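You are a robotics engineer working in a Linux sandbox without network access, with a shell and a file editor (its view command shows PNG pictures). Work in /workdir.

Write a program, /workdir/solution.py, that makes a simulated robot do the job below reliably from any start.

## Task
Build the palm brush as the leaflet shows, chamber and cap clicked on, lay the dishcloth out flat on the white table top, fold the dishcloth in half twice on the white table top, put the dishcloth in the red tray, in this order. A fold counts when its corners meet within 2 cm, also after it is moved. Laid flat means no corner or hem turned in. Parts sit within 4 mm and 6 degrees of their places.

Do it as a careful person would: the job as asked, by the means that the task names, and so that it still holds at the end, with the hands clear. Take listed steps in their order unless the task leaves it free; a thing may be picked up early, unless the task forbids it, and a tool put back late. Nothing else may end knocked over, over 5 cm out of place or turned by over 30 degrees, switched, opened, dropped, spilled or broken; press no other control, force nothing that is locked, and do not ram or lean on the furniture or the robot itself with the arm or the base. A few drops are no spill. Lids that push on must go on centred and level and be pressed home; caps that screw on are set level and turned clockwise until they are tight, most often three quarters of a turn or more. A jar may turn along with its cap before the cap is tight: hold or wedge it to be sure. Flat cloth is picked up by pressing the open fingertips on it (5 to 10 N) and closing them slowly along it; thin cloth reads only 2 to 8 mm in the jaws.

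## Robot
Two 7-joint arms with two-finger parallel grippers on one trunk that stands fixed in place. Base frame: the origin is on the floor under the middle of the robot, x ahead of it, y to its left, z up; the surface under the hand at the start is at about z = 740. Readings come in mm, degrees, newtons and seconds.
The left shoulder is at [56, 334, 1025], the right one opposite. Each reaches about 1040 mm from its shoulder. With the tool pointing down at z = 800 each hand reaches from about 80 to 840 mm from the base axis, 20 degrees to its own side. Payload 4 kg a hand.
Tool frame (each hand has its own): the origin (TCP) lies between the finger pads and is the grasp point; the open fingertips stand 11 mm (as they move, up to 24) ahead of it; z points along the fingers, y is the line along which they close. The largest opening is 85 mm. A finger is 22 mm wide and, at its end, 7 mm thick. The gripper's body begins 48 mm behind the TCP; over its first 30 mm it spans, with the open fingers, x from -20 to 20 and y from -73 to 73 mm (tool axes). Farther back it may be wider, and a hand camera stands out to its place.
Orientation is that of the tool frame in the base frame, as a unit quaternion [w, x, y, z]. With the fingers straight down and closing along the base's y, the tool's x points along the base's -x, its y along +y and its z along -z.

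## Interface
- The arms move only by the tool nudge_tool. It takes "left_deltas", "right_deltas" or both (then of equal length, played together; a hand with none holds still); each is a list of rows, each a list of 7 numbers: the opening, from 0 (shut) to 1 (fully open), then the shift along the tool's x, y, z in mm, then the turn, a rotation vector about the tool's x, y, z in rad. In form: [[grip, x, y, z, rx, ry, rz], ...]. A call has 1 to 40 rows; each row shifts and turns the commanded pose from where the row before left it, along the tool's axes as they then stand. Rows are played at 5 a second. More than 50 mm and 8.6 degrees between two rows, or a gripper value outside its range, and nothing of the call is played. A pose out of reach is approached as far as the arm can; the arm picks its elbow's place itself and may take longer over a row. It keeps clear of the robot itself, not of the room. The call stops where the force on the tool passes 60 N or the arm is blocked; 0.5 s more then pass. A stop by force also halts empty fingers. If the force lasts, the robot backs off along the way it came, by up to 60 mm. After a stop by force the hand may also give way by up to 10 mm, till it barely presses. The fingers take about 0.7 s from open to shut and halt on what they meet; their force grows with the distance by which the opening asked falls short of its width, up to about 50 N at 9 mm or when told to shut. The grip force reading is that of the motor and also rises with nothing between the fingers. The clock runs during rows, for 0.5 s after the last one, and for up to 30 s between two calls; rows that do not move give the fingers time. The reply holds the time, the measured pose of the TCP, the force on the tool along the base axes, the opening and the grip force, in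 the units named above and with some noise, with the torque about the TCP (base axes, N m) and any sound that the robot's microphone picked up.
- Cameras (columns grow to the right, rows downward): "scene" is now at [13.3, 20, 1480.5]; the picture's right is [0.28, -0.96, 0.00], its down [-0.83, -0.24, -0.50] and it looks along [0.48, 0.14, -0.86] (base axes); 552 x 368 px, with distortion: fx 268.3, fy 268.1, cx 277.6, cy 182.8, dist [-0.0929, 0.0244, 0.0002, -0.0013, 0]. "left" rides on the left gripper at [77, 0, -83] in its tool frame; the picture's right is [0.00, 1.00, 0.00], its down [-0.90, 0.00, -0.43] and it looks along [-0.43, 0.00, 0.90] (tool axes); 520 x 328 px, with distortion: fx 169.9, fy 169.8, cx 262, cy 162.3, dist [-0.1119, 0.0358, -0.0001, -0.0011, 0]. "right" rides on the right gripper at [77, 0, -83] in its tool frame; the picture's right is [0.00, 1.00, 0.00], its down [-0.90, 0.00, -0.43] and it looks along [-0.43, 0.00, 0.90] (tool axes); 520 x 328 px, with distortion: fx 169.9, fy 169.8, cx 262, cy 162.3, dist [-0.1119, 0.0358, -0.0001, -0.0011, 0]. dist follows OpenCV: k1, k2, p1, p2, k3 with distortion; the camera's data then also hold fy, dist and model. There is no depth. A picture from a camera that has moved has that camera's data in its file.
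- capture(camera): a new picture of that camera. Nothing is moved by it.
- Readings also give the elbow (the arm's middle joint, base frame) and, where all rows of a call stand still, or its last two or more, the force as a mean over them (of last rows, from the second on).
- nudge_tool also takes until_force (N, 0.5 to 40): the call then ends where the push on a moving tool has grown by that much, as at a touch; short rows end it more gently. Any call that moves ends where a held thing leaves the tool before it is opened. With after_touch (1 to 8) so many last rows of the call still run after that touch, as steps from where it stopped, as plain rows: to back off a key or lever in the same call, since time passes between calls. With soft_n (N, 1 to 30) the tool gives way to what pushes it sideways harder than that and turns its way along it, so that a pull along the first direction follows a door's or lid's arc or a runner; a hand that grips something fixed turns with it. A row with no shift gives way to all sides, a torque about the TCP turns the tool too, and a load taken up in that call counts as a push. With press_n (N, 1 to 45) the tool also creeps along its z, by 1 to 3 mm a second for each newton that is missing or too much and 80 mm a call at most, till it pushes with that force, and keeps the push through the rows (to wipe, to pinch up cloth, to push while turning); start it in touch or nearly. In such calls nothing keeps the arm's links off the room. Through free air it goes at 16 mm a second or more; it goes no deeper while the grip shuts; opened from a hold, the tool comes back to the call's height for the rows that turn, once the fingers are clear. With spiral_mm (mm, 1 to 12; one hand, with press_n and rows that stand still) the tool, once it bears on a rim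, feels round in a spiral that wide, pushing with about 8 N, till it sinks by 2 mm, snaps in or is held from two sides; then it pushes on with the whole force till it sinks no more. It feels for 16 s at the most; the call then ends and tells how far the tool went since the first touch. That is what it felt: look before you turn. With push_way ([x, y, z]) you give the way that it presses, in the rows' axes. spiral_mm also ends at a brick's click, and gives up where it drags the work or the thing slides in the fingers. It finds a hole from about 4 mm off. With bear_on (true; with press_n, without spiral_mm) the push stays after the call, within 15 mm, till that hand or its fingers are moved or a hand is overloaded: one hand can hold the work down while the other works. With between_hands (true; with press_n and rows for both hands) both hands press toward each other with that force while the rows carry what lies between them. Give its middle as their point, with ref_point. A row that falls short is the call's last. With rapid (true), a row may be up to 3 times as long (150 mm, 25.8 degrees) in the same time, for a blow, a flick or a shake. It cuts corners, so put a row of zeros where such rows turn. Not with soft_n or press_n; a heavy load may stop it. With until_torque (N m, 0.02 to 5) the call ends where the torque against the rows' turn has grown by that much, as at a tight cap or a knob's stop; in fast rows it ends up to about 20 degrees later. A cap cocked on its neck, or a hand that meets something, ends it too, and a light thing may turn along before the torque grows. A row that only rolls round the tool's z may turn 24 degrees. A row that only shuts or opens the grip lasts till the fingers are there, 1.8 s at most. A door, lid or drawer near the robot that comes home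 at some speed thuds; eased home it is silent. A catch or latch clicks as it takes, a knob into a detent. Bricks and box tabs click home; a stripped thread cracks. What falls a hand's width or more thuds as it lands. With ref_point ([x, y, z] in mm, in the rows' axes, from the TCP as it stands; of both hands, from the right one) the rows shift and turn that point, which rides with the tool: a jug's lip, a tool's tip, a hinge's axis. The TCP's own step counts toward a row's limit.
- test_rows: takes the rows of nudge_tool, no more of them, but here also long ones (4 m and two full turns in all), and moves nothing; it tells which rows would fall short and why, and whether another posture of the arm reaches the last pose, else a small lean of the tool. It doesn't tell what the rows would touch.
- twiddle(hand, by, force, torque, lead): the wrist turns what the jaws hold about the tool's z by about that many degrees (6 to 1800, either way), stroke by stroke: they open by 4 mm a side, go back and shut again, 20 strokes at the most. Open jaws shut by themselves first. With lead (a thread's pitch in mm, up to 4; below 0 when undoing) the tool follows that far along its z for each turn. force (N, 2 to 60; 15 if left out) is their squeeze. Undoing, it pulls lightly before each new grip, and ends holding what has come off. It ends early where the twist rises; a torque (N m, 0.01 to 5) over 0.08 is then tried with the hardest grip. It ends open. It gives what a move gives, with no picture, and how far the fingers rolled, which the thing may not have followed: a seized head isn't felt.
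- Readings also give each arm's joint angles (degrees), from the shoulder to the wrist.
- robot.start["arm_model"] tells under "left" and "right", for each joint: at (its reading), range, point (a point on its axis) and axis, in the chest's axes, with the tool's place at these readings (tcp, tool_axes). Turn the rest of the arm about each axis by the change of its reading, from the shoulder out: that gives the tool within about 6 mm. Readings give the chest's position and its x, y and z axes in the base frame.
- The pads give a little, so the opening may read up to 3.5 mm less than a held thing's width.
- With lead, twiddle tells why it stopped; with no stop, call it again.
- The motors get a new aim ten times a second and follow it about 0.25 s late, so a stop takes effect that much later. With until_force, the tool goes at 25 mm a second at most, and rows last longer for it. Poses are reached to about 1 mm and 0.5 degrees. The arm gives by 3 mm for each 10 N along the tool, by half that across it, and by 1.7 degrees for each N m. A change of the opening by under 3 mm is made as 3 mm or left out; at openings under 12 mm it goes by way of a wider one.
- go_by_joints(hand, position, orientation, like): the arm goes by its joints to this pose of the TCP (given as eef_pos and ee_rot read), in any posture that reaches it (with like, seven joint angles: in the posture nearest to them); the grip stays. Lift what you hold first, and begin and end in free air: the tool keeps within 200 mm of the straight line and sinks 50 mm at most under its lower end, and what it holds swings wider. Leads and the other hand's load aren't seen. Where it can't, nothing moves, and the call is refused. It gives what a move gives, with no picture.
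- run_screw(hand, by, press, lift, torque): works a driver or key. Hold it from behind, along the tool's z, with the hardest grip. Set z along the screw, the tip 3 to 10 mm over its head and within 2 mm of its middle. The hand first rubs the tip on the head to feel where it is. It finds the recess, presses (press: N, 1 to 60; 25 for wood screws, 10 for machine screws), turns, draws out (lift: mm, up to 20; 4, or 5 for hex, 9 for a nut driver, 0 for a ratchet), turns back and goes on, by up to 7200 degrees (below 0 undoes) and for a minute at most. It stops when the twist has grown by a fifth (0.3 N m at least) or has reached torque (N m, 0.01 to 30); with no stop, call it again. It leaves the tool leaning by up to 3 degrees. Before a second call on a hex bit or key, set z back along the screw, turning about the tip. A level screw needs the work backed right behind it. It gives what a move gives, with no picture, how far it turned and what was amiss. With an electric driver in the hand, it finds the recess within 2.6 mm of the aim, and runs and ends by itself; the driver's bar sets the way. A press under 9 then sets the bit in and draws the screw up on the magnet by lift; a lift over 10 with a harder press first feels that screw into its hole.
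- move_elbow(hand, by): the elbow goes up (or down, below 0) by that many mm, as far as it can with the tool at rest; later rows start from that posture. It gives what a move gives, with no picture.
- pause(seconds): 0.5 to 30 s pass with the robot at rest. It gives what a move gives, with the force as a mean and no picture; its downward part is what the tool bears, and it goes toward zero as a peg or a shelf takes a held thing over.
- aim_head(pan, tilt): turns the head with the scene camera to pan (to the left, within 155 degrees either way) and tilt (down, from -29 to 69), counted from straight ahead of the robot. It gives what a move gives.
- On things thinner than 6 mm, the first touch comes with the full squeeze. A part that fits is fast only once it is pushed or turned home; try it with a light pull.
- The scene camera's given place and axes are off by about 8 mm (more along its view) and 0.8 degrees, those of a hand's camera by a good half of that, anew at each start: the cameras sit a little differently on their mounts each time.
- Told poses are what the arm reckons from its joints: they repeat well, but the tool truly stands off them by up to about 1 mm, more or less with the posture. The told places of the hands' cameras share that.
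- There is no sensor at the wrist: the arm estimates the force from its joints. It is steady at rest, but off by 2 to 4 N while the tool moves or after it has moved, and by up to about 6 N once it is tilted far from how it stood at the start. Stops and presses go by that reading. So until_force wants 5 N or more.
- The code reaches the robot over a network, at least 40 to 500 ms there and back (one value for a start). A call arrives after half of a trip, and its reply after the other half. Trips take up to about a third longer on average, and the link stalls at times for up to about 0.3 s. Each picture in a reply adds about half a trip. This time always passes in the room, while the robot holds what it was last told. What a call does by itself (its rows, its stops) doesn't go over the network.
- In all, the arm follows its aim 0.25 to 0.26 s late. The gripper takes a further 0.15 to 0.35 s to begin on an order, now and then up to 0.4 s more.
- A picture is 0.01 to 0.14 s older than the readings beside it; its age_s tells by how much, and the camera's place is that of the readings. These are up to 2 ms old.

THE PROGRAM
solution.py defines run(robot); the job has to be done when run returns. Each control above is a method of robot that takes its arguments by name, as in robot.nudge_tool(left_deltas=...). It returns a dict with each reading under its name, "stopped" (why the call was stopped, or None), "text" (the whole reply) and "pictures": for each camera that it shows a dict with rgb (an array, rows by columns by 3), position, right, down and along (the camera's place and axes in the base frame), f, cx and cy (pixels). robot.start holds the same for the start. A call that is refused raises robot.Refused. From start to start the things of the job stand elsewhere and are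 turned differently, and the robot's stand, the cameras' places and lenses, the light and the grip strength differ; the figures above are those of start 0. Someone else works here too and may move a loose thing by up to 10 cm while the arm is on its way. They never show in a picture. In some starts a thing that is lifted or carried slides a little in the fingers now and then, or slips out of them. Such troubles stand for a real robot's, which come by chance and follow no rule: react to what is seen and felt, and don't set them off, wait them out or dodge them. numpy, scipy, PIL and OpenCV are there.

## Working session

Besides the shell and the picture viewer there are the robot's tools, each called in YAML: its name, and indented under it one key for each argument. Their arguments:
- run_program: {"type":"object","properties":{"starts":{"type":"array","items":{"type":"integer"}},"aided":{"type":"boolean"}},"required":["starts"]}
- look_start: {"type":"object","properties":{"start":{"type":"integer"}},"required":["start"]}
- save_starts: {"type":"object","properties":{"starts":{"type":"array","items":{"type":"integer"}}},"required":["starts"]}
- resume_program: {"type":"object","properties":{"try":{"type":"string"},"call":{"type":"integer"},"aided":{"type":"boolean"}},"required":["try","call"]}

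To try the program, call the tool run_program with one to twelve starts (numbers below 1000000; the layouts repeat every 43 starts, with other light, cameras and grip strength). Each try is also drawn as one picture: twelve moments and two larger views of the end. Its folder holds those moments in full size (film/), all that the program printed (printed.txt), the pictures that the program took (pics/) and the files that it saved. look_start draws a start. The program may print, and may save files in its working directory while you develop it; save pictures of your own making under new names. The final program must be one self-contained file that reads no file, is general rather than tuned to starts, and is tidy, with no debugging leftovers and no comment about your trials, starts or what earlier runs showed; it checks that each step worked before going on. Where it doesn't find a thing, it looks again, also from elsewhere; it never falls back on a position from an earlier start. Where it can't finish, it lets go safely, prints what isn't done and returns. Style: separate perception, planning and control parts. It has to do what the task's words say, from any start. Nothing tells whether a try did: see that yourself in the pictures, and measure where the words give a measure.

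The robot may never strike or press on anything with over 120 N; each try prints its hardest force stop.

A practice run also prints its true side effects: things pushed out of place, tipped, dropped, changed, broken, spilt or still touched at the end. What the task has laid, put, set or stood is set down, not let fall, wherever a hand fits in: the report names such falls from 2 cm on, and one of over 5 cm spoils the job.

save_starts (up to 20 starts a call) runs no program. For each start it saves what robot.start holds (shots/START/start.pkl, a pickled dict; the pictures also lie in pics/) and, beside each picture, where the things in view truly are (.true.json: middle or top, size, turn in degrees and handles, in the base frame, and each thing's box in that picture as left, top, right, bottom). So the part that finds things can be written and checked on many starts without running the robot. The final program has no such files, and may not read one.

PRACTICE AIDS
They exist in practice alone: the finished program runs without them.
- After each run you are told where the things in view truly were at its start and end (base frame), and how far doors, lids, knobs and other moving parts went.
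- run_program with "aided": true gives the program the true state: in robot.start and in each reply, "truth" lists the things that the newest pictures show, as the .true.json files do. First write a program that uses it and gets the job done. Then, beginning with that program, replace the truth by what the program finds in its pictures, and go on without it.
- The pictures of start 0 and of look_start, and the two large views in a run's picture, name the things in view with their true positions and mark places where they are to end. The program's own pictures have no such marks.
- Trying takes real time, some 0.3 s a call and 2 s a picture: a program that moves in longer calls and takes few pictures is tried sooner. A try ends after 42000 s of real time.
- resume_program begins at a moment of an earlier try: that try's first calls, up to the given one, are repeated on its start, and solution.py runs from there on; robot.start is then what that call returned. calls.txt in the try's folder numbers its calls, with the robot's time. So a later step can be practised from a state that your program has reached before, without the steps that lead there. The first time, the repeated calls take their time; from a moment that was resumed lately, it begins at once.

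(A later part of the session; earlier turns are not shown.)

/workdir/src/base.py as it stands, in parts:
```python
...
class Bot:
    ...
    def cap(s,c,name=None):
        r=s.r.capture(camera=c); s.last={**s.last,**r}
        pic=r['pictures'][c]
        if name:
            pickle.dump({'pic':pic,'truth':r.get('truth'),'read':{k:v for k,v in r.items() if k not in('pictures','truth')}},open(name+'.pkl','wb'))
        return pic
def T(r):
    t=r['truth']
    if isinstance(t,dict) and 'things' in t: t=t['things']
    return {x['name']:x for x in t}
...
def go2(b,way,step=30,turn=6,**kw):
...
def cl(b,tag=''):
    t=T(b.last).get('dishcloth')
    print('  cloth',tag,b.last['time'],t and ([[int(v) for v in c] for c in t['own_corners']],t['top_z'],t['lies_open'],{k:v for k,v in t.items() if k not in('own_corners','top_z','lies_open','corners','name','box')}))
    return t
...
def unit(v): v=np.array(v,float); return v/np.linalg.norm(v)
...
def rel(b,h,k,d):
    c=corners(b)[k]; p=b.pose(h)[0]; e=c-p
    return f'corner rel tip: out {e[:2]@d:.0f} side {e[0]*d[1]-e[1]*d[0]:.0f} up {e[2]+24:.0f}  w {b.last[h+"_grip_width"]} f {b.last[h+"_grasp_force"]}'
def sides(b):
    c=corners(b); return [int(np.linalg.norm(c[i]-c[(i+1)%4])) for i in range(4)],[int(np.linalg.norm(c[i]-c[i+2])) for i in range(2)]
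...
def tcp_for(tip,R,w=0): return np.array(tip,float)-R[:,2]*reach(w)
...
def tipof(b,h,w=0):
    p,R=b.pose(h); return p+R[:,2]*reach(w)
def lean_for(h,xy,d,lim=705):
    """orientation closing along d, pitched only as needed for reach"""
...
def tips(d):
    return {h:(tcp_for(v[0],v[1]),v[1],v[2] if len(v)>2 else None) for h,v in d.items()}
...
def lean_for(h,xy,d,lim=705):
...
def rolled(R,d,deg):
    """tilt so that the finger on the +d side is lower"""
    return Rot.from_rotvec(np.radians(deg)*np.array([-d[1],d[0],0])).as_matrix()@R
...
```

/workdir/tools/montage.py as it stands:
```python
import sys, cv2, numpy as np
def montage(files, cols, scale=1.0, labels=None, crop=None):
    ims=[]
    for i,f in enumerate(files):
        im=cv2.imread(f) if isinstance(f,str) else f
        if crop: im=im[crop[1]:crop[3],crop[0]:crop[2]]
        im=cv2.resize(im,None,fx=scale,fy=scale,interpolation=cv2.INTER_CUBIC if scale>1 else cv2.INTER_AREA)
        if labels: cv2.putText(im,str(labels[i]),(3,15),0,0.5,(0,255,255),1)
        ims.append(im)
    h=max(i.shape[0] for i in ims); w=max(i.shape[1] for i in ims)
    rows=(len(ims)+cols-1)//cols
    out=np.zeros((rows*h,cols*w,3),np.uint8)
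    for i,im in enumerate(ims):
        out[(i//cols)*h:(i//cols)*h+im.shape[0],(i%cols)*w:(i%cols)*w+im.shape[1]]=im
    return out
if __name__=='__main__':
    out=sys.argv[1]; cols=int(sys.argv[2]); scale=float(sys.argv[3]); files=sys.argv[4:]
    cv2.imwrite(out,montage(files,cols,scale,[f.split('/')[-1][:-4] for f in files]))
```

run_program:
  starts: [0,1,2,3,10,11,12,21]
  aided: true

```text
start 0: the program ran to its end; ended at 40 s after 22 calls; force stops 0; side effects: none; picture: runs/017_start0/film.png
truly, at the start (base frame, mm): drip dish middle [632.0, 100.0, 756.0], turned -81.0 degrees; drain grid middle [664.0, 226.0, 748.0], turned 148.0 degrees; bristle head middle [649.0, 331.0, 758.0], turned 83.0 degrees; soap chamber middle [654.0, -25.0, 759.0], turned 49.0 degrees; push cap middle [566.0, 310.0, 750.0], turned -161.0 degrees; dishcloth middle [612.0, -258.0, 759.0], its own corners [[576.0, -238.0, 741.0], [589.0, -326.0, 741.0], [721.0, -338.0, 741.0], [642.0, -118.0, 741.0]], 34% lying open; white table top top [660.0, 200.0, 740.0], turned 90.0 degrees; set tray top [409.0, 113.0, 744.0], turned -95.0 degrees; rose soap middle [420.0, 365.0, 749.0], turned -95.0 degrees; sandal soap middle [505.0, 365.0, 749.0], turned -81.0 degrees; sampler box right side middle [472.0, 464.0, 741.0], turned to -0.0 degrees (shut 90.0, open 0.0); red tray middle [409.0, 113.0, 754.0], turned -95.0 degrees; sampler box right front ear middle [382.0, 464.0, 741.0], turned to -0.0 degrees (shut 90.0, open 0.0); sampler box right back ear middle [561.0, 464.0, 741.0], turned to 0.0 degrees (shut 90.0, open 0.0); sampler box right lid wing middle [648.0, 475.0, 741.0], turned to 0.0 degrees (shut 90.0, open 0.0); sampler box middle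 [472.0, 570.0, 741.0], turned -90.0 degrees
truly, at the end (base frame, mm): drip dish middle [632.0, 100.0, 756.0], turned -81.0 degrees; drain grid middle [664.0, 226.0, 748.0], turned 148.0 degrees; bristle head middle [649.0, 331.0, 758.0], turned 83.0 degrees; soap chamber middle [654.0, -25.0, 759.0], turned 49.0 degrees; push cap middle [566.0, 310.0, 750.0], turned -161.0 degrees; dishcloth middle [616.0, -247.0, 755.0], its own corners [[577.0, -237.0, 741.0], [593.0, -320.0, 741.0], [742.0, -349.0, 741.0], [649.0, -109.0, 755.0]], 48% lying open; white table top top [660.0, 200.0, 740.0], turned 90.0 degrees; set tray top [409.0, 113.0, 744.0], turned -95.0 degrees; rose soap middle [420.0, 365.0, 749.0], turned -95.0 degrees; sandal soap middle [505.0, 365.0, 749.0], turned -81.0 degrees; brush leaflet middle [925.0, 38.0, 873.0], turned -96.0 degrees; sampler box right side middle [472.0, 464.0, 741.0], turned to -0.0 degrees (shut 90.0, open 0.0); red tray middle [409.0, 113.0, 754.0], turned -95.0 degrees; sampler box right front ear middle [382.0, 464.0, 741.0], turned to -0.0 degrees (shut 90.0, open 0.0); sampler box right back ear middle [561.0, 464.0, 741.0], turned to 0.0 degrees (shut 90.0, open 0.0); sampler box right lid wing middle [648.0, 475.0, 741.0], turned to 0.0 degrees (shut 90.0, open 0.0)
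truly, parts that move: sampler box right side turns from 90 (shut) to 0 (open) degrees: -0 at the start, -0 to -0 on the way, -0 at the end; sampler box right front ear turns from 90 (shut) to 0 (open) degrees: -0 at the start, -0 to -0 on the way, -0 at the end; sampler box right back ear turns from 90 (shut) to 0 (open) degrees: 0 at the start, 0 to 0 on the way, 0 at the end; sampler box right lid wing turns from 90 (shut) to 0 (open) degrees: 0 at the start, 0 to 0 on the way, 0 at the end
press 2 [ 721. -338.  741.] tip741.6>741.3 F0.1>7.7 w4.8 t7.6 corner rel tip: out 27 side -4 up -56  w 0.0 f 40.6
press 3 [ 642. -118.  741.] tip741.5>741.3 F1.0>8.4 w4.3 t3.4 corner rel tip: out 0 side 2 up 0  w 1.7 f 49.9

start 1: the program ran to its end; ended at 42 s after 22 calls; force stops 0; side effects: none; picture: runs/017_start1/film.png
truly, at the start (base frame, mm): drip dish middle [559.0, -16.0, 756.0], turned -88.0 degrees; drain grid middle [545.0, 207.0, 748.0], turned 4.0 degrees; bristle head middle [620.0, 84.0, 758.0], turned 73.0 degrees; soap chamber middle [722.0, 43.0, 759.0], turned 9.0 degrees; push cap middle [693.0, -68.0, 750.0], turned 112.0 degrees; dishcloth middle [589.0, -221.0, 760.0], its own corners [[546.0, -189.0, 741.0], [561.0, -283.0, 741.0], [709.0, -300.0, 741.0], [679.0, -110.0, 745.0]], 33% lying open; white table top top [660.0, 150.0, 740.0], turned 90.0 degrees; set tray top [394.0, 91.0, 744.0], turned -92.0 degrees; sandal soap middle [505.0, 315.0, 749.0], turned -81.0 degrees; red tray middle [394.0, 91.0, 754.0], turned -92.0 degrees; rose soap middle [420.0, 315.0, 749.0], turned -95.0 degrees; sampler box right side middle [472.0, 414.0, 741.0], turned to -0.0 degrees (shut 90.0, open 0.0); sampler box right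 back ear middle [561.0, 414.0, 741.0], turned to 0.0 degrees (shut 90.0, open 0.0); sampler box right front ear middle [382.0, 414.0, 741.0], turned to -0.0 degrees (shut 90.0, open 0.0); sampler box right lid wing middle [648.0, 425.0, 741.0], turned to 0.0 degrees (shut 90.0, open 0.0)
truly, at the end (base frame, mm): drip dish middle [559.0, -16.0, 756.0], turned -88.0 degrees; drain grid middle [545.0, 207.0, 748.0], turned 4.0 degrees; bristle head middle [620.0, 84.0, 758.0], turned 73.0 degrees; soap chamber middle [722.0, 43.0, 759.0], turned 9.0 degrees; push cap middle [696.0, -59.0, 750.0], turned 113.0 degrees; dishcloth middle [609.0, -206.0, 754.0], its own corners [[540.0, -183.0, 741.0], [562.0, -276.0, 741.0], [718.0, -327.0, 741.0], [680.0, -116.0, 760.0]], 48% lying open; white table top top [660.0, 150.0, 740.0], turned 90.0 degrees; set tray top [394.0, 91.0, 744.0], turned -92.0 degrees; brush leaflet middle [888.0, -51.0, 873.0], turned -85.0 degrees; sandal soap middle [505.0, 315.0, 749.0], turned -81.0 degrees; red tray middle [394.0, 91.0, 754.0], turned -92.0 degrees; rose soap middle [420.0, 315.0, 749.0], turned -95.0 degrees; sampler box right side middle [472.0, 414.0, 741.0], turned to -0.0 degrees (shut 90.0, open 0.0); sampler box right back ear middle [561.0, 414.0, 741.0], turned to 0.0 degrees (shut 90.0, open 0.0); sampler box right front ear middle [382.0, 414.0, 741.0], turned to -0.0 degrees (shut 90.0, open 0.0); sampler box right lid wing middle [648.0, 425.0, 741.0], turned to 0.0 degrees (shut 90.0, open 0.0)
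truly, parts that move: sampler box right side turns from 90 (shut) to 0 (open) degrees: -0 at the start, -0 to -0 on the way, -0 at the end; sampler box right back ear turns from 90 (shut) to 0 (open) degrees: 0 at the start, 0 to 0 on the way, 0 at the end; sampler box right front ear turns from 90 (shut) to 0 (open) degrees: -0 at the start, -0 to -0 on the way, -0 at the end; sampler box right lid wing turns from 90 (shut) to 0 (open) degrees: 0 at the start, 0 to 0 on the way, 0 at the end
hard 2 [ 709. -300.  741.] tip741.4>741.3 F3.2>5.7 w4.1 t2.1 corner rel tip: out 0 side -3 up -1  w 1.5 f 48.5
hard 3 [ 679. -110.  745.] tip741.9>741.5 F2.9>5.5 w4.4 t2.8 corner rel tip: out 0 side 1 up -0  w 1.5 f 49.2

start 2: the program ran to its end; ended at 32 s after 22 calls; force stops 0; side effects: none; picture: runs/017_start2/film.png
truly, at the start (base frame, mm): drip dish middle [738.0, 156.0, 756.0], turned -179.0 degrees; drain grid middle [643.0, 252.0, 748.0], turned 32.0 degrees; bristle head middle [640.0, 156.0, 758.0], turned -153.0 degrees; soap chamber middle [772.0, 34.0, 759.0], turned 79.0 degrees; push cap middle [700.0, 80.0, 750.0], turned 109.0 degrees; dishcloth middle [634.0, -267.0, 760.0], its own corners [[604.0, -242.0, 742.0], [598.0, -336.0, 741.0], [737.0, -324.0, 741.0], [733.0, -159.0, 745.0]], 30% lying open; white table top top [710.0, 150.0, 740.0], turned 90.0 degrees; set tray top [452.0, 91.0, 744.0], turned -97.0 degrees; rose soap middle [470.0, 315.0, 749.0], turned -95.0 degrees; sandal soap middle [555.0, 315.0, 749.0], turned -81.0 degrees; sampler box right front ear middle [432.0, 414.0, 741.0], turned to -0.0 degrees (shut 90.0, open 0.0); sampler box right side middle [522.0, 414.0, 741.0], turned to -0.0 degrees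 (shut 90.0, open 0.0); red tray middle [452.0, 91.0, 754.0], turned -97.0 degrees; sampler box right back ear middle [611.0, 414.0, 741.0], turned to 0.0 degrees (shut 90.0, open 0.0); sampler box front wall middle [433.0, 520.0, 741.0], turned to -0.0 degrees (shut 90.0, open 0.0); sampler box middle [522.0, 520.0, 741.0], turned -90.0 degrees
truly, at the end (base frame, mm): drip dish middle [738.0, 156.0, 756.0], turned -179.0 degrees; drain grid middle [643.0, 252.0, 748.0], turned 32.0 degrees; bristle head middle [640.0, 156.0, 758.0], turned -153.0 degrees; soap chamber middle [772.0, 34.0, 759.0], turned 79.0 degrees; push cap middle [700.0, 80.0, 750.0], turned 109.0 degrees; dishcloth middle [654.0, -249.0, 754.0], its own corners [[597.0, -245.0, 741.0], [593.0, -322.0, 741.0], [733.0, -317.0, 741.0], [751.0, -150.0, 761.0]], 47% lying open; white table top top [710.0, 150.0, 740.0], turned 90.0 degrees; set tray top [452.0, 91.0, 744.0], turned -97.0 degrees; brush leaflet middle [967.0, -17.0, 873.0], turned -90.0 degrees; rose soap middle [470.0, 315.0, 749.0], turned -95.0 degrees; sandal soap middle [555.0, 315.0, 749.0], turned -81.0 degrees; sampler box right front ear middle [432.0, 414.0, 741.0], turned to -0.0 degrees (shut 90.0, open 0.0); sampler box right side middle [522.0, 414.0, 741.0], turned to -0.0 degrees (shut 90.0, open 0.0); red tray middle [452.0, 91.0, 754.0], turned -97.0 degrees; sampler box right back ear middle [611.0, 414.0, 741.0], turned to 0.0 degrees (shut 90.0, open 0.0); sampler box front wall middle [433.0, 520.0, 741.0], turned to -0.0 degrees (shut 90.0, open 0.0)
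truly, parts that move: sampler box right front ear turns from 90 (shut) to 0 (open) degrees: -0 at the start, -0 to -0 on the way, -0 at the end; sampler box right side turns from 90 (shut) to 0 (open) degrees: -0 at the start, -0 to -0 on the way, -0 at the end; sampler box right back ear turns from 90 (shut) to 0 (open) degrees: 0 at the start, 0 to 0 on the way, 0 at the end; sampler box front wall turns from 90 (shut) to 0 (open) degrees: -0 at the start, -0 to -0 on the way, -0 at the end
roll 2 [ 737. -324.  741.] tip751.2>749.1 F0.4>-0.9 w4.8 t1.8 corner rel tip: out 5 side -6 up -59  w 0.0 f 41.3
roll 3 [ 733. -159.  745.] tip741.3>741.6 F2.4>3.8 w4.0 t1.7 corner rel tip: out -1 side 4 up -1  w 1.6 f 51.2

start 3: the program ran to its end; ended at 46 s after 22 calls; force stops 0; side effects: none; picture: runs/017_start3/film.png
truly, at the start (base frame, mm): drip dish middle [579.0, -27.0, 756.0], turned 108.0 degrees; drain grid middle [679.0, -106.0, 748.0], turned -20.0 degrees; bristle head middle [687.0, 195.0, 758.0], turned 91.0 degrees; soap chamber middle [505.0, 135.0, 759.0], turned -140.0 degrees; push cap middle [607.0, 108.0, 750.0], turned 14.0 degrees; dishcloth middle [531.0, -276.0, 760.0], its own corners [[495.0, -256.0, 741.0], [465.0, -327.0, 745.0], [598.0, -353.0, 741.0], [604.0, -167.0, 742.0]], 28% lying open; white table top top [610.0, 100.0, 740.0], turned 90.0 degrees; set tray top [339.0, 32.0, 744.0], turned -83.0 degrees; sandal soap middle [455.0, 265.0, 749.0], turned -81.0 degrees; rose soap middle [370.0, 265.0, 749.0], turned -95.0 degrees; red tray middle [339.0, 32.0, 754.0], turned -83.0 degrees; sampler box right back ear middle [511.0, 364.0, 741.0], turned to 0.0 degrees (shut 90.0, open 0.0); sampler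 box right side middle [422.0, 364.0, 741.0], turned to -0.0 degrees (shut 90.0, open 0.0); sampler box right lid wing middle [598.0, 375.0, 741.0], turned to 0.0 degrees (shut 90.0, open 0.0); sampler box right front ear middle [332.0, 364.0, 741.0], turned to -0.0 degrees (shut 90.0, open 0.0); sampler box back wall middle [511.0, 470.0, 741.0], turned to -0.0 degrees (shut 90.0, open 0.0)
truly, at the end (base frame, mm): drip dish middle [579.0, -27.0, 756.0], turned 108.0 degrees; drain grid middle [679.0, -106.0, 748.0], turned -20.0 degrees; bristle head middle [687.0, 195.0, 758.0], turned 91.0 degrees; soap chamber middle [505.0, 135.0, 759.0], turned -140.0 degrees; push cap middle [607.0, 108.0, 750.0], turned 14.0 degrees; dishcloth middle [539.0, -277.0, 756.0], its own corners [[491.0, -253.0, 741.0], [465.0, -329.0, 744.0], [611.0, -378.0, 742.0], [605.0, -161.0, 741.0]], 39% lying open; white table top top [610.0, 100.0, 740.0], turned 90.0 degrees; set tray top [339.0, 32.0, 744.0], turned -83.0 degrees; sandal soap middle [455.0, 265.0, 749.0], turned -81.0 degrees; rose soap middle [370.0, 265.0, 749.0], turned -95.0 degrees; brush leaflet middle [876.0, -35.0, 873.0], turned -79.0 degrees; red tray middle [339.0, 32.0, 754.0], turned -83.0 degrees; sampler box right back ear middle [511.0, 364.0, 741.0], turned to 0.0 degrees (shut 90.0, open 0.0); sampler box right side middle [422.0, 364.0, 741.0], turned to -0.0 degrees (shut 90.0, open 0.0); sampler box right lid wing middle [598.0, 375.0, 741.0], turned to 0.0 degrees (shut 90.0, open 0.0); sampler box right front ear middle [332.0, 364.0, 741.0], turned to -0.0 degrees (shut 90.0, open 0.0)
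truly, parts that move: sampler box right back ear turns from 90 (shut) to 0 (open) degrees: 0 at the start, 0 to 0 on the way, 0 at the end; sampler box right side turns from 90 (shut) to 0 (open) degrees: -0 at the start, -0 to -0 on the way, -0 at the end; sampler box right lid wing turns from 90 (shut) to 0 (open) degrees: 0 at the start, 0 to 0 on the way, 0 at the end; sampler box right front ear turns from 90 (shut) to 0 (open) degrees: -0 at the start, -0 to -0 on the way, -0 at the end; sampler box back wall turns from 90 (shut) to 0 (open) degrees: -0 at the start, -0 to -0 on the way, -0 at the end
both 2 [ 598. -353.  741.] tip742.8>742.0 F0.4>8.3 w2.7 t4.0 corner rel tip: out 14 side 10 up -24  w 2.3 f 48.3
both 3 [ 604. -167.  742.] tip742.4>742.0 F0.9>8.5 w3.0 t8.1 corner rel tip: out 12 side 1 up -5  w 2.7 f 9.5

start 10: the program ran to its end; ended at 36 s after 22 calls; force stops 0; side effects: none; picture: runs/017_start10/film.png
truly, at the start (base frame, mm): drip dish middle [563.0, -31.0, 756.0], turned -72.0 degrees; drain grid middle [608.0, 271.0, 748.0], turned -67.0 degrees; bristle head middle [622.0, 96.0, 758.0], turned -144.0 degrees; soap chamber middle [509.0, 216.0, 759.0], turned -161.0 degrees; push cap middle [657.0, -19.0, 750.0], turned -118.0 degrees; dishcloth middle [518.0, -223.0, 758.0], its own corners [[465.0, -209.0, 741.0], [515.0, -290.0, 741.0], [638.0, -240.0, 741.0], [522.0, -71.0, 741.0]], 38% lying open; white table top top [610.0, 150.0, 740.0], turned 90.0 degrees; set tray top [343.0, 22.0, 744.0], turned -93.0 degrees; sandal soap middle [455.0, 315.0, 749.0], turned -81.0 degrees; rose soap middle [370.0, 315.0, 749.0], turned -95.0 degrees; sampler box right back ear middle [511.0, 414.0,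 741.0], turned to 0.0 degrees (shut 90.0, open 0.0); red tray middle [343.0, 22.0, 754.0], turned -93.0 degrees; sampler box right side middle [422.0, 414.0, 741.0], turned to -0.0 degrees (shut 90.0, open 0.0); sampler box right lid wing middle [598.0, 425.0, 741.0], turned to 0.0 degrees (shut 90.0, open 0.0); sampler box right front ear middle [332.0, 414.0, 741.0], turned to -0.0 degrees (shut 90.0, open 0.0); brush leaflet middle [852.0, -31.0, 873.0], turned -96.0 degrees
truly, at the end (base frame, mm): drip dish middle [562.0, -36.0, 756.0], turned -70.0 degrees; drain grid middle [608.0, 271.0, 748.0], turned -67.0 degrees; bristle head middle [622.0, 96.0, 758.0], turned -144.0 degrees; soap chamber middle [509.0, 216.0, 759.0], turned -161.0 degrees; push cap middle [657.0, -19.0, 750.0], turned -118.0 degrees; dishcloth middle [528.0, -214.0, 755.0], its own corners [[464.0, -210.0, 741.0], [515.0, -289.0, 741.0], [667.0, -266.0, 743.0], [554.0, -75.0, 748.0]], 49% lying open; white table top top [610.0, 150.0, 740.0], turned 90.0 degrees; set tray top [343.0, 22.0, 744.0], turned -93.0 degrees; red tray middle [343.0, 22.0, 754.0], turned -93.0 degrees; sandal soap middle [455.0, 315.0, 749.0], turned -81.0 degrees; brush leaflet middle [852.0, -31.0, 873.0], turned -96.0 degrees; rose soap middle [370.0, 315.0, 749.0], turned -95.0 degrees; sampler box right back ear middle [511.0, 414.0, 741.0], turned to 0.0 degrees (shut 90.0, open 0.0); sampler box right side middle [422.0, 414.0, 741.0], turned to -0.0 degrees (shut 90.0, open 0.0); sampler box right lid wing middle [598.0, 425.0, 741.0], turned to 0.0 degrees (shut 90.0, open 0.0); sampler box right front ear middle [332.0, 414.0, 741.0], turned to -0.0 degrees (shut 90.0, open 0.0)
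truly, parts that move: sampler box right back ear turns from 90 (shut) to 0 (open) degrees: 0 at the start, 0 to 0 on the way, 0 at the end; sampler box right side turns from 90 (shut) to 0 (open) degrees: -0 at the start, -0 to -0 on the way, -0 at the end; sampler box right lid wing turns from 90 (shut) to 0 (open) degrees: 0 at the start, 0 to 0 on the way, 0 at the end; sampler box right front ear turns from 90 (shut) to 0 (open) degrees: -0 at the start, -0 to -0 on the way, -0 at the end
roll 2 [ 638. -240.  741.] tip741.8>741.7 F-0.8>3.3 w8.7 t1.9 corner rel tip: out 2 side 23 up 2  w 8.7 f 26.4
roll 3 [522. -71. 741.] tip749.1>748.7 F-1.4>3.3 w11.6 t6.4 corner rel tip: out -7 side 1 up -4  w 11.2 f 45.9

start 11: the program ran to its end; ended at 43 s after 22 calls; force stops 0; side effects: none; picture: runs/017_start11/film.png
truly, at the start (base frame, mm): drip dish middle [494.0, -94.0, 756.0], turned 60.0 degrees; drain grid middle [531.0, 149.0, 748.0], turned 82.0 degrees; bristle head middle [622.0, 153.0, 758.0], turned -47.0 degrees; soap chamber middle [654.0, 9.0, 759.0], turned -167.0 degrees; push cap middle [541.0, 238.0, 750.0], turned -91.0 degrees; dishcloth middle [541.0, -285.0, 760.0], its own corners [[486.0, -239.0, 741.0], [504.0, -342.0, 741.0], [641.0, -360.0, 741.0], [616.0, -161.0, 741.0]], 35% lying open; white table top top [610.0, 150.0, 740.0], turned 90.0 degrees; set tray top [367.0, 141.0, 744.0], turned -88.0 degrees; sandal soap middle [455.0, 315.0, 749.0], turned -81.0 degrees; rose soap middle [370.0, 315.0, 749.0], turned -95.0 degrees; red tray middle [367.0, 141.0, 754.0], turned -88.0 degrees; sampler box right back ear middle [511.0, 414.0, 741.0], turned to 0.0 degrees (shut 90.0, open 0.0); sampler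 box right side middle [422.0, 414.0, 741.0], turned to -0.0 degrees (shut 90.0, open 0.0); sampler box right lid wing middle [598.0, 425.0, 741.0], turned to 0.0 degrees (shut 90.0, open 0.0); sampler box right front ear middle [332.0, 414.0, 741.0], turned to -0.0 degrees (shut 90.0, open 0.0); sampler box back wall middle [512.0, 520.0, 741.0], turned to -0.0 degrees (shut 90.0, open 0.0)
truly, at the end (base frame, mm): drip dish middle [494.0, -94.0, 756.0], turned 60.0 degrees; drain grid middle [531.0, 149.0, 748.0], turned 82.0 degrees; bristle head middle [622.0, 153.0, 758.0], turned -47.0 degrees; soap chamber middle [654.0, 9.0, 759.0], turned -167.0 degrees; push cap middle [541.0, 238.0, 750.0], turned -91.0 degrees; dishcloth middle [549.0, -279.0, 755.0], its own corners [[468.0, -244.0, 741.0], [506.0, -341.0, 741.0], [665.0, -381.0, 744.0], [617.0, -146.0, 741.0]], 46% lying open; white table top top [610.0, 150.0, 740.0], turned 90.0 degrees; set tray top [367.0, 141.0, 744.0], turned -88.0 degrees; sandal soap middle [455.0, 315.0, 749.0], turned -81.0 degrees; rose soap middle [370.0, 315.0, 749.0], turned -95.0 degrees; red tray middle [367.0, 141.0, 754.0], turned -88.0 degrees; sampler box right back ear middle [511.0, 414.0, 741.0], turned to 0.0 degrees (shut 90.0, open 0.0); sampler box right side middle [422.0, 414.0, 741.0], turned to -0.0 degrees (shut 90.0, open 0.0); brush leaflet middle [878.0, 10.0, 873.0], turned -96.0 degrees; sampler box right lid wing middle [598.0, 425.0, 741.0], turned to 0.0 degrees (shut 90.0, open 0.0); sampler box right front ear middle [332.0, 414.0, 741.0], turned to -0.0 degrees (shut 90.0, open 0.0)
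truly, parts that move: sampler box right back ear turns from 90 (shut) to 0 (open) degrees: 0 at the start, 0 to 0 on the way, 0 at the end; sampler box right side turns from 90 (shut) to 0 (open) degrees: -0 at the start, -0 to -0 on the way, -0 at the end; sampler box right lid wing turns from 90 (shut) to 0 (open) degrees: 0 at the start, 0 to 0 on the way, 0 at the end; sampler box right front ear turns from 90 (shut) to 0 (open) degrees: -0 at the start, -0 to -0 on the way, -0 at the end; sampler box back wall turns from 90 (shut) to 0 (open) degrees: -0 at the start, -0 to -0 on the way, -0 at the end
both 2 [ 641. -360.  741.] tip742.7>742.2 F2.4>7.8 w3.2 t3.8 corner rel tip: out 9 side -17 up -34  w 3.2 f 4.1
both 3 [ 616. -161.  741.] tip741.7>741.6 F1.1>8.2 w4.0 t3.8 corner rel tip: out 11 side -0 up -6  w 2.4 f 38.4

start 12: the program ran to its end; ended at 37 s after 22 calls; force stops 0; side effects: none; picture: runs/017_start12/film.png
truly, at the start (base frame, mm): drip dish middle [598.0, 162.0, 756.0], turned 177.0 degrees; drain grid middle [693.0, 291.0, 748.0], turned -3.0 degrees; bristle head middle [672.0, 23.0, 758.0], turned 85.0 degrees; soap chamber middle [462.0, 242.0, 759.0], turned -82.0 degrees; push cap middle [530.0, 49.0, 750.0], turned 153.0 degrees; dishcloth middle [574.0, -253.0, 760.0], its own corners [[547.0, -237.0, 741.0], [535.0, -316.0, 741.0], [671.0, -327.0, 741.0], [645.0, -142.0, 744.0]], 27% lying open; white table top top [610.0, 150.0, 740.0], turned 90.0 degrees; set tray top [339.0, 79.0, 744.0], turned -83.0 degrees; sandal soap middle [455.0, 315.0, 749.0], turned -81.0 degrees; rose soap middle [370.0, 315.0, 749.0], turned -95.0 degrees; red tray middle [339.0, 79.0, 754.0], turned -83.0 degrees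; sampler box right side middle [422.0, 414.0, 741.0], turned to -0.0 degrees (shut 90.0, open 0.0); sampler box right front ear middle [332.0, 414.0, 741.0], turned to -0.0 degrees (shut 90.0, open 0.0); sampler box right back ear middle [511.0, 414.0, 741.0], turned to 0.0 degrees (shut 90.0, open 0.0); brush leaflet middle [868.0, 55.0, 873.0], turned -98.0 degrees
truly, at the end (base frame, mm): drip dish middle [598.0, 162.0, 756.0], turned 177.0 degrees; drain grid middle [693.0, 291.0, 748.0], turned -3.0 degrees; bristle head middle [672.0, 23.0, 758.0], turned 85.0 degrees; soap chamber middle [462.0, 242.0, 759.0], turned -82.0 degrees; push cap middle [530.0, 49.0, 750.0], turned 153.0 degrees; dishcloth middle [584.0, -247.0, 757.0], its own corners [[546.0, -236.0, 741.0], [534.0, -316.0, 741.0], [705.0, -327.0, 741.0], [675.0, -135.0, 741.0]], 35% lying open; white table top top [610.0, 150.0, 740.0], turned 90.0 degrees; set tray top [339.0, 79.0, 744.0], turned -83.0 degrees; brush leaflet middle [868.0, 55.0, 873.0], turned -98.0 degrees; sandal soap middle [455.0, 315.0, 749.0], turned -81.0 degrees; rose soap middle [370.0, 315.0, 749.0], turned -95.0 degrees; red tray middle [339.0, 79.0, 754.0], turned -83.0 degrees; sampler box right side middle [422.0, 414.0, 741.0], turned to -0.0 degrees (shut 90.0, open 0.0); sampler box right front ear middle [332.0, 414.0, 741.0], turned to -0.0 degrees (shut 90.0, open 0.0); sampler box right back ear middle [511.0, 414.0, 741.0], turned to 0.0 degrees (shut 90.0, open 0.0)
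truly, parts that move: sampler box right side turns from 90 (shut) to 0 (open) degrees: -0 at the start, -0 to -0 on the way, -0 at the end; sampler box right front ear turns from 90 (shut) to 0 (open) degrees: -0 at the start, -0 to -0 on the way, -0 at the end; sampler box right back ear turns from 90 (shut) to 0 (open) degrees: 0 at the start, 0 to 0 on the way, 0 at the end
press 2 [ 671. -327.  741.] tip741.8>741.5 F0.2>7.6 w4.0 t4.1 corner rel tip: out 25 side -9 up -56  w 0.0 f 35.2
press 3 [ 645. -142.  744.] tip742.5>741.9 F1.2>7.9 w4.3 t3.9 corner rel tip: out -0 side -3 up 11  w 1.7 f 44.3

start 21: the program ran to its end; ended at 41 s after 22 calls; force stops 0; side effects: none; picture: runs/017_start21/film.png
truly, at the start (base frame, mm): drip dish middle [619.0, 250.0, 756.0], turned -67.0 degrees; drain grid middle [706.0, -21.0, 748.0], turned 1.0 degrees; bristle head middle [463.0, -87.0, 758.0], turned -126.0 degrees; soap chamber middle [675.0, 97.0, 759.0], turned 116.0 degrees; push cap middle [581.0, 93.0, 750.0], turned -89.0 degrees; dishcloth middle [581.0, -275.0, 760.0], its own corners [[552.0, -246.0, 741.0], [533.0, -329.0, 741.0], [660.0, -363.0, 741.0], [677.0, -161.0, 741.0]], 35% lying open; white table top top [610.0, 150.0, 740.0], turned 90.0 degrees; set tray top [411.0, 126.0, 744.0], turned -63.0 degrees; sandal soap middle [455.0, 315.0, 749.0], turned -81.0 degrees; rose soap middle [370.0, 315.0, 749.0], turned -95.0 degrees; red tray middle [411.0, 126.0, 754.0], turned -63.0 degrees; sampler box right back ear middle [511.0, 414.0, 741.0], turned to 0.0 degrees (shut 90.0, open 0.0); sampler box right side middle [422.0, 414.0, 741.0], turned to -0.0 degrees (shut 90.0, open 0.0); sampler box right lid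 wing middle [598.0, 425.0, 741.0], turned to 0.0 degrees (shut 90.0, open 0.0); sampler box right front ear middle [332.0, 414.0, 741.0], turned to -0.0 degrees (shut 90.0, open 0.0); sampler box back wall middle [511.0, 520.0, 741.0], turned to -0.0 degrees (shut 90.0, open 0.0)
truly, at the end (base frame, mm): drip dish middle [619.0, 250.0, 756.0], turned -67.0 degrees; drain grid middle [706.0, -21.0, 748.0], turned 1.0 degrees; bristle head middle [463.0, -87.0, 758.0], turned -126.0 degrees; soap chamber middle [675.0, 97.0, 759.0], turned 116.0 degrees; push cap middle [581.0, 93.0, 750.0], turned -89.0 degrees; dishcloth middle [593.0, -262.0, 753.0], its own corners [[552.0, -236.0, 741.0], [542.0, -318.0, 741.0], [669.0, -410.0, 741.0], [686.0, -155.0, 754.0]], 50% lying open; white table top top [610.0, 150.0, 740.0], turned 90.0 degrees; set tray top [411.0, 126.0, 744.0], turned -63.0 degrees; brush leaflet middle [876.0, -42.0, 873.0], turned -97.0 degrees; sandal soap middle [455.0, 315.0, 749.0], turned -81.0 degrees; rose soap middle [370.0, 315.0, 749.0], turned -95.0 degrees; red tray middle [411.0, 126.0, 754.0], turned -63.0 degrees; sampler box right back ear middle [511.0, 414.0, 741.0], turned to 0.0 degrees (shut 90.0, open 0.0); sampler box right side middle [422.0, 414.0, 741.0], turned to -0.0 degrees (shut 90.0, open 0.0); sampler box right lid wing middle [598.0, 425.0, 741.0], turned to 0.0 degrees (shut 90.0, open 0.0); sampler box right front ear middle [332.0, 414.0, 741.0], turned to -0.0 degrees (shut 90.0, open 0.0)
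truly, parts that move: sampler box right back ear turns from 90 (shut) to 0 (open) degrees: 0 at the start, 0 to 0 on the way, 0 at the end; sampler box right side turns from 90 (shut) to 0 (open) degrees: -0 at the start, -0 to -0 on the way, -0 at the end; sampler box right lid wing turns from 90 (shut) to 0 (open) degrees: 0 at the start, 0 to 0 on the way, 0 at the end; sampler box right front ear turns from 90 (shut) to 0 (open) degrees: -0 at the start, -0 to -0 on the way, -0 at the end; sampler box back wall turns from 90 (shut) to 0 (open) degrees: -0 at the start, -0 to -0 on the way, -0 at the end
hard 2 [ 660. -363.  741.] tip743.2>742.8 F3.1>3.9 w4.8 t6.3 corner rel tip: out 34 side -2 up -59  w 0.0 f 34.1
hard 3 [ 677. -161.  741.] tip742.5>742.4 F1.1>5.3 w4.8 t2.0 corner rel tip: out 1 side 1 up -2  w 1.7 f 41.7
```

```bash
cd /workdir && ls runs/017_start0 runs/017_start0/pics && python - <<'EOF'
import sys,pickle,cv2
sys.path.insert(0,'tools')
from montage import montage
ims=[];lab=[]
for s in (0,12,21,1,2,10,3,11):
    for k in (2,3):
        d=pickle.load(open(f'runs/017_start{s}/c{k}.pkl','rb')); ims.append(d['pic']['rgb'][:,:,::-1].copy()); lab.append(f'{s}-{k}')
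cv2.imwrite('v/a.png',montage(ims,4,1.4,lab,crop=(110,20,390,220)))
EOF
```

```text
runs/017_start0:
c2.pkl
c3.pkl
calls.txt
film
film.png
pics
printed.txt
solution.py

runs/017_start0/pics:
000_left.json
000_left.png
000_right.json
000_right.png
000_scene.json
000_scene.png
002_right.json
002_right.png
016_right.json
016_right.png
```

View /workdir/v/a.png

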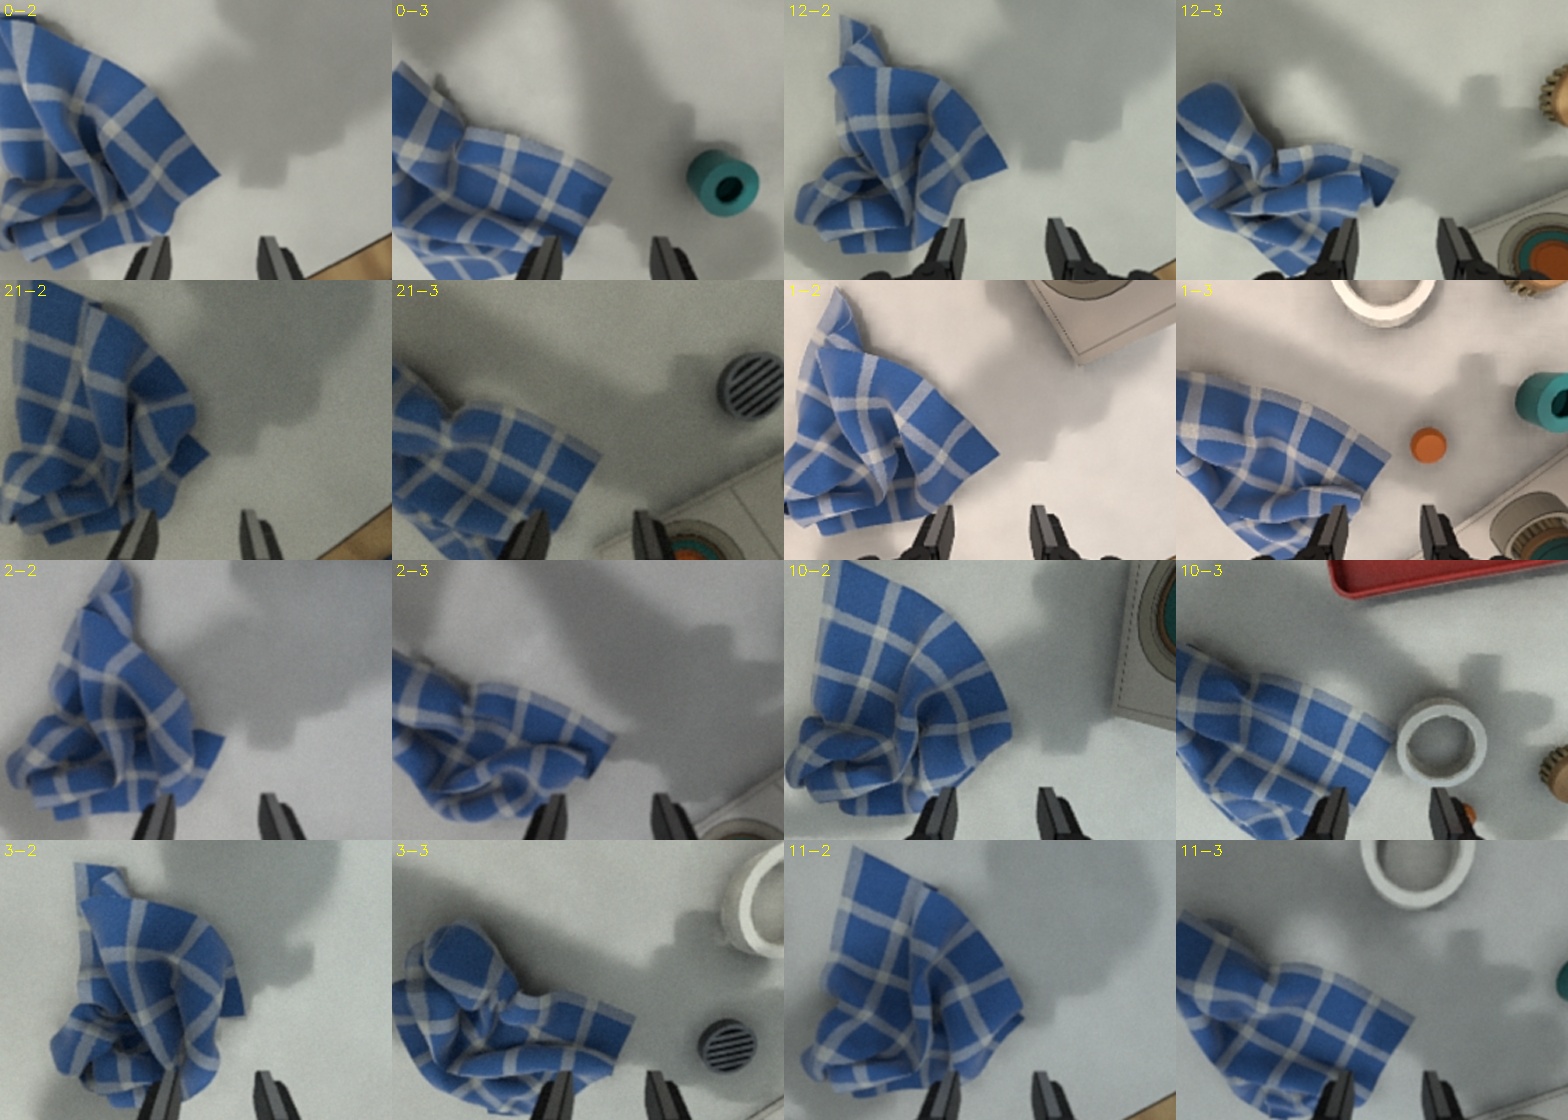

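```bash
cd /workdir
cat >> src/base.py <<'EOF'
def pinch5(b,G,w0=40,f=8,z0=748):
    """G: {hand:(tip xy,R)}"""
    go2(b,{h:(tcp_for([*G[h][0],z0],G[h][1],w0),G[h][1],w0/85) for h in G})
    ws=[w0]*4+[w for w in np.arange(w0-7,11,-7)]+[7]
    t0=b.last['time']
    b.last=b.r.nudge_tool(**{h+'_deltas':[[float(w)/85,0,0,0,0,0,0] for w in ws] for h in G},press_n=f)
    s={h:f"tip{tipof(b,h,7)[2]:.1f} F{b.last[h+'_wrist_force'][2]} w{b.last[h+'_grip_width']} t{b.last['time']-t0:.1f}" for h in G}
    b.last=b.r.nudge_tool(**{h+'_deltas':[[7/85,0,0,-4,0,0,0]] for h in G})
    b.last=b.r.nudge_tool(**{h+'_deltas':[[0,0,0,0,0,0,0]] for h in G})
    for h in G: b.grip[h]=0
    return s
def grasp_for(h,c,d,a=30,w0=40,roll=2.5):
    P=np.array(c[:2])-d*(a-w0/2); return P,rolled(lean_for(h,P,d),d,roll)
EOF
cat > src/exp14.py <<'EOF'
def run(robot):
    b=Bot(robot)
    t=T(robot.start)['dishcloth']
    c=np.array(t['own_corners'])[:,:2]; m=np.array(t['centre'][:2])
    robot.aim_head(pan=-25,tilt=60)
    D={'right':unit(c[2]-m),'left':unit(c[3]-m)}; K={'right':2,'left':3}
    G={h:grasp_for(h,c[K[h]],D[h]) for h in K}
    go2(b,tips({h:([*G[h][0],850],G[h][1],40/85) for h in K}))
    s=pinch5(b,G)
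    go2(b,tips({h:([*G[h][0],850],G[h][1]) for h in K}))
    for h in K: print(h,s[h],rel(b,h,K[h],D[h]))
    x0=310; yc=-250
    R={'right':lean_for('right',[x0+290,yc-130],[1,-1]),'left':lean_for('left',[x0+290,yc+130],[1,1])}
    def W(x,z,s): return tips({'right':([x,yc-s/2,z],R['right']),'left':([x,yc+s/2,z],R['left'])})
    s=240
    go2(b,W(500,1050,s)); go2(b,W(x0-20,1050,s))
    f0=b.last['right_wrist_force'][1]-b.last['left_wrist_force'][1]
    while s<280:
        s+=8; go2(b,W(x0-20,1050,s)); f=b.last['right_wrist_force'][1]-b.last['left_wrist_force'][1]; print(s,round(f-f0,1),sides(b))
        if f-f0>6: break
    s-=8
    b.cap('scene')
    go2(b,[W(x0-10,1030,s),W(x0+130,885,s)],step=20); cl(b)
    go2(b,[W(x0+255,760,s),W(x0+280,746,s)],step=15); cl(b)
    go2(b,{h:(None,None,35/85) for h in K}); cl(b)
    go2(b,W(x0+280,800,s)); cl(b); print(sides(b)); b.cap('scene'); b.cap('left'); b.cap('right')
EOF
cat src/base.py src/exp14.py > solution.py
```

```text
(no output)
```

run_program:
  starts: [40]
  aided: true

```text
start 40: the program ran to its end; ended at 39 s after 22 calls; force stops 0; side effects: none; picture: runs/018_start40/film.png
truly, at the start (base frame, mm): drip dish middle [612.0, 316.0, 756.0], turned -161.0 degrees; drain grid middle [578.0, 12.0, 748.0], turned -63.0 degrees; bristle head middle [674.0, 144.0, 758.0], turned -109.0 degrees; soap chamber middle [594.0, 148.0, 759.0], turned -110.0 degrees; push cap middle [485.0, 209.0, 750.0], turned -12.0 degrees; dishcloth middle [545.0, -224.0, 758.0], its own corners [[465.0, -197.0, 742.0], [527.0, -297.0, 741.0], [671.0, -293.0, 744.0], [565.0, -74.0, 741.0]], 40% lying open; white table top top [610.0, 150.0, 740.0], turned 90.0 degrees; set tray top [363.0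, 21.0, 744.0], turned -106.0 degrees; sandal soap middle [455.0, 315.0, 749.0], turned -81.0 degrees; rose soap middle [370.0, 315.0, 749.0], turned -95.0 degrees; sampler box right back ear middle [511.0, 414.0, 741.0], turned to 0.0 degrees (shut 90.0, open 0.0); sampler box right side middle [422.0, 414.0, 741.0], turned to -0.0 degrees (shut 90.0, open 0.0); sampler box right lid wing middle [598.0, 425.0, 741.0], turned to 0.0 degrees (shut 90.0, open 0.0); sampler box right front ear middle [332.0, 414.0, 741.0], turned to -0.0 degrees (shut 90.0, open 0.0); red tray middle [363.0, 21.0, 754.0], turned -106.0 degrees; sampler box back wall middle [512.0, 520.0, 741.0], turned to -0.0 degrees (shut 90.0, open 0.0)
truly, at the end (base frame, mm): drip dish middle [612.0, 316.0, 756.0], turned -161.0 degrees; drain grid middle [578.0, 12.0, 748.0], turned -63.0 degrees; bristle head middle [674.0, 144.0, 758.0], turned -109.0 degrees; soap chamber middle [594.0, 148.0, 759.0], turned -110.0 degrees; push cap middle [485.0, 209.0, 750.0], turned -12.0 degrees; dishcloth middle [468.0, -252.0, 741.0], its own corners [[312.0, -110.0, 741.0], [331.0, -405.0, 741.0], [612.0, -387.0, 759.0], [601.0, -112.0, 741.0]], 98% lying open; white table top top [610.0, 150.0, 740.0], turned 90.0 degrees; set tray top [363.0, 21.0, 744.0], turned -106.0 degrees; red tray middle [363.0, 21.0, 754.0], turned -106.0 degrees; sweeper cover middle [580.0, -680.0, 757.0], turned -90.0 degrees; brush leaflet middle [852.0, 65.0, 873.0], turned -88.0 degrees; dust pan middle [705.0, -680.0, 756.0], turned -90.0 degrees; dust pan middle [775.0, -680.0, 756.0], turned -90.0 degrees
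truly, parts that move: sampler box right back ear turns from 90 (shut) to 0 (open) degrees: 0 at the start, 0 to 0 on the way, 0 at the end; sampler box right side turns from 90 (shut) to 0 (open) degrees: -0 at the start, -0 to -0 on the way, -0 at the end; sampler box right lid wing turns from 90 (shut) to 0 (open) degrees: 0 at the start, 0 to 0 on the way, 0 at the end; sampler box right front ear turns from 90 (shut) to 0 (open) degrees: -0 at the start, -0 to -0 on the way, -0 at the end; sampler box back wall turns from 90 (shut) to 0 (open) degrees: -0 at the start, -0 to -0 on the way, -0 at the end
right tip741.8 F7.8 w6.0 t4.0 corner rel tip: out -0 side 1 up 10  w 1.5 f 43.6
left tip741.2 F8.6 w6.5 t4.0 corner rel tip: out -1 side 2 up -0  w 1.5 f 39.0
248 1.7 ([283, 293, 246, 265], [393, 375])
256 1.7 ([285, 293, 256, 264], [396, 378])
264 -0.6 ([281, 293, 262, 265], [396, 381])
272 0.6 ([283, 293, 271, 266], [402, 383])
280 4.3 ([279, 292, 278, 265], [404, 384])
  cloth  31.5 ([[304, -88, 741], [300, -379, 741], [440, -387, 894], [442, -115, 884]], 896.0, 0.55, {'centre': [408.0, -241.0, 786.0]})
  cloth  35.2 ([[312, -111, 741], [331, -405, 741], [589, -387, 757], [593, -116, 746]], 758.0, 0.97, {'centre': [468.0, -252.0, 741.0]})
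  cloth  36.7 ([[312, -110, 741], [331, -405, 741], [612, -387, 760], [601, -112, 741]], 760.0, 0.98, {'centre': [468.0, -252.0, 741.0]})
  cloth  37.9 ([[312, -110, 741], [331, -405, 741], [612, -387, 759], [601, -112, 741]], 759.0, 0.98, {'centre': [468.0, -252.0, 741.0]})
([295, 282, 275, 289], [408, 398])
```

```bash
cd /workdir && ls runs/018_start40/pics/*.png && python tools/montage.py v/a.png 2 1.5 $(ls runs/018_start40/pics/*.png | tail -4)
```

```text
runs/018_start40/pics/000_left.png
runs/018_start40/pics/000_right.png
runs/018_start40/pics/000_scene.png
runs/018_start40/pics/019_scene.png
runs/018_start40/pics/025_scene.png
runs/018_start40/pics/026_left.png
runs/018_start40/pics/027_right.png
```

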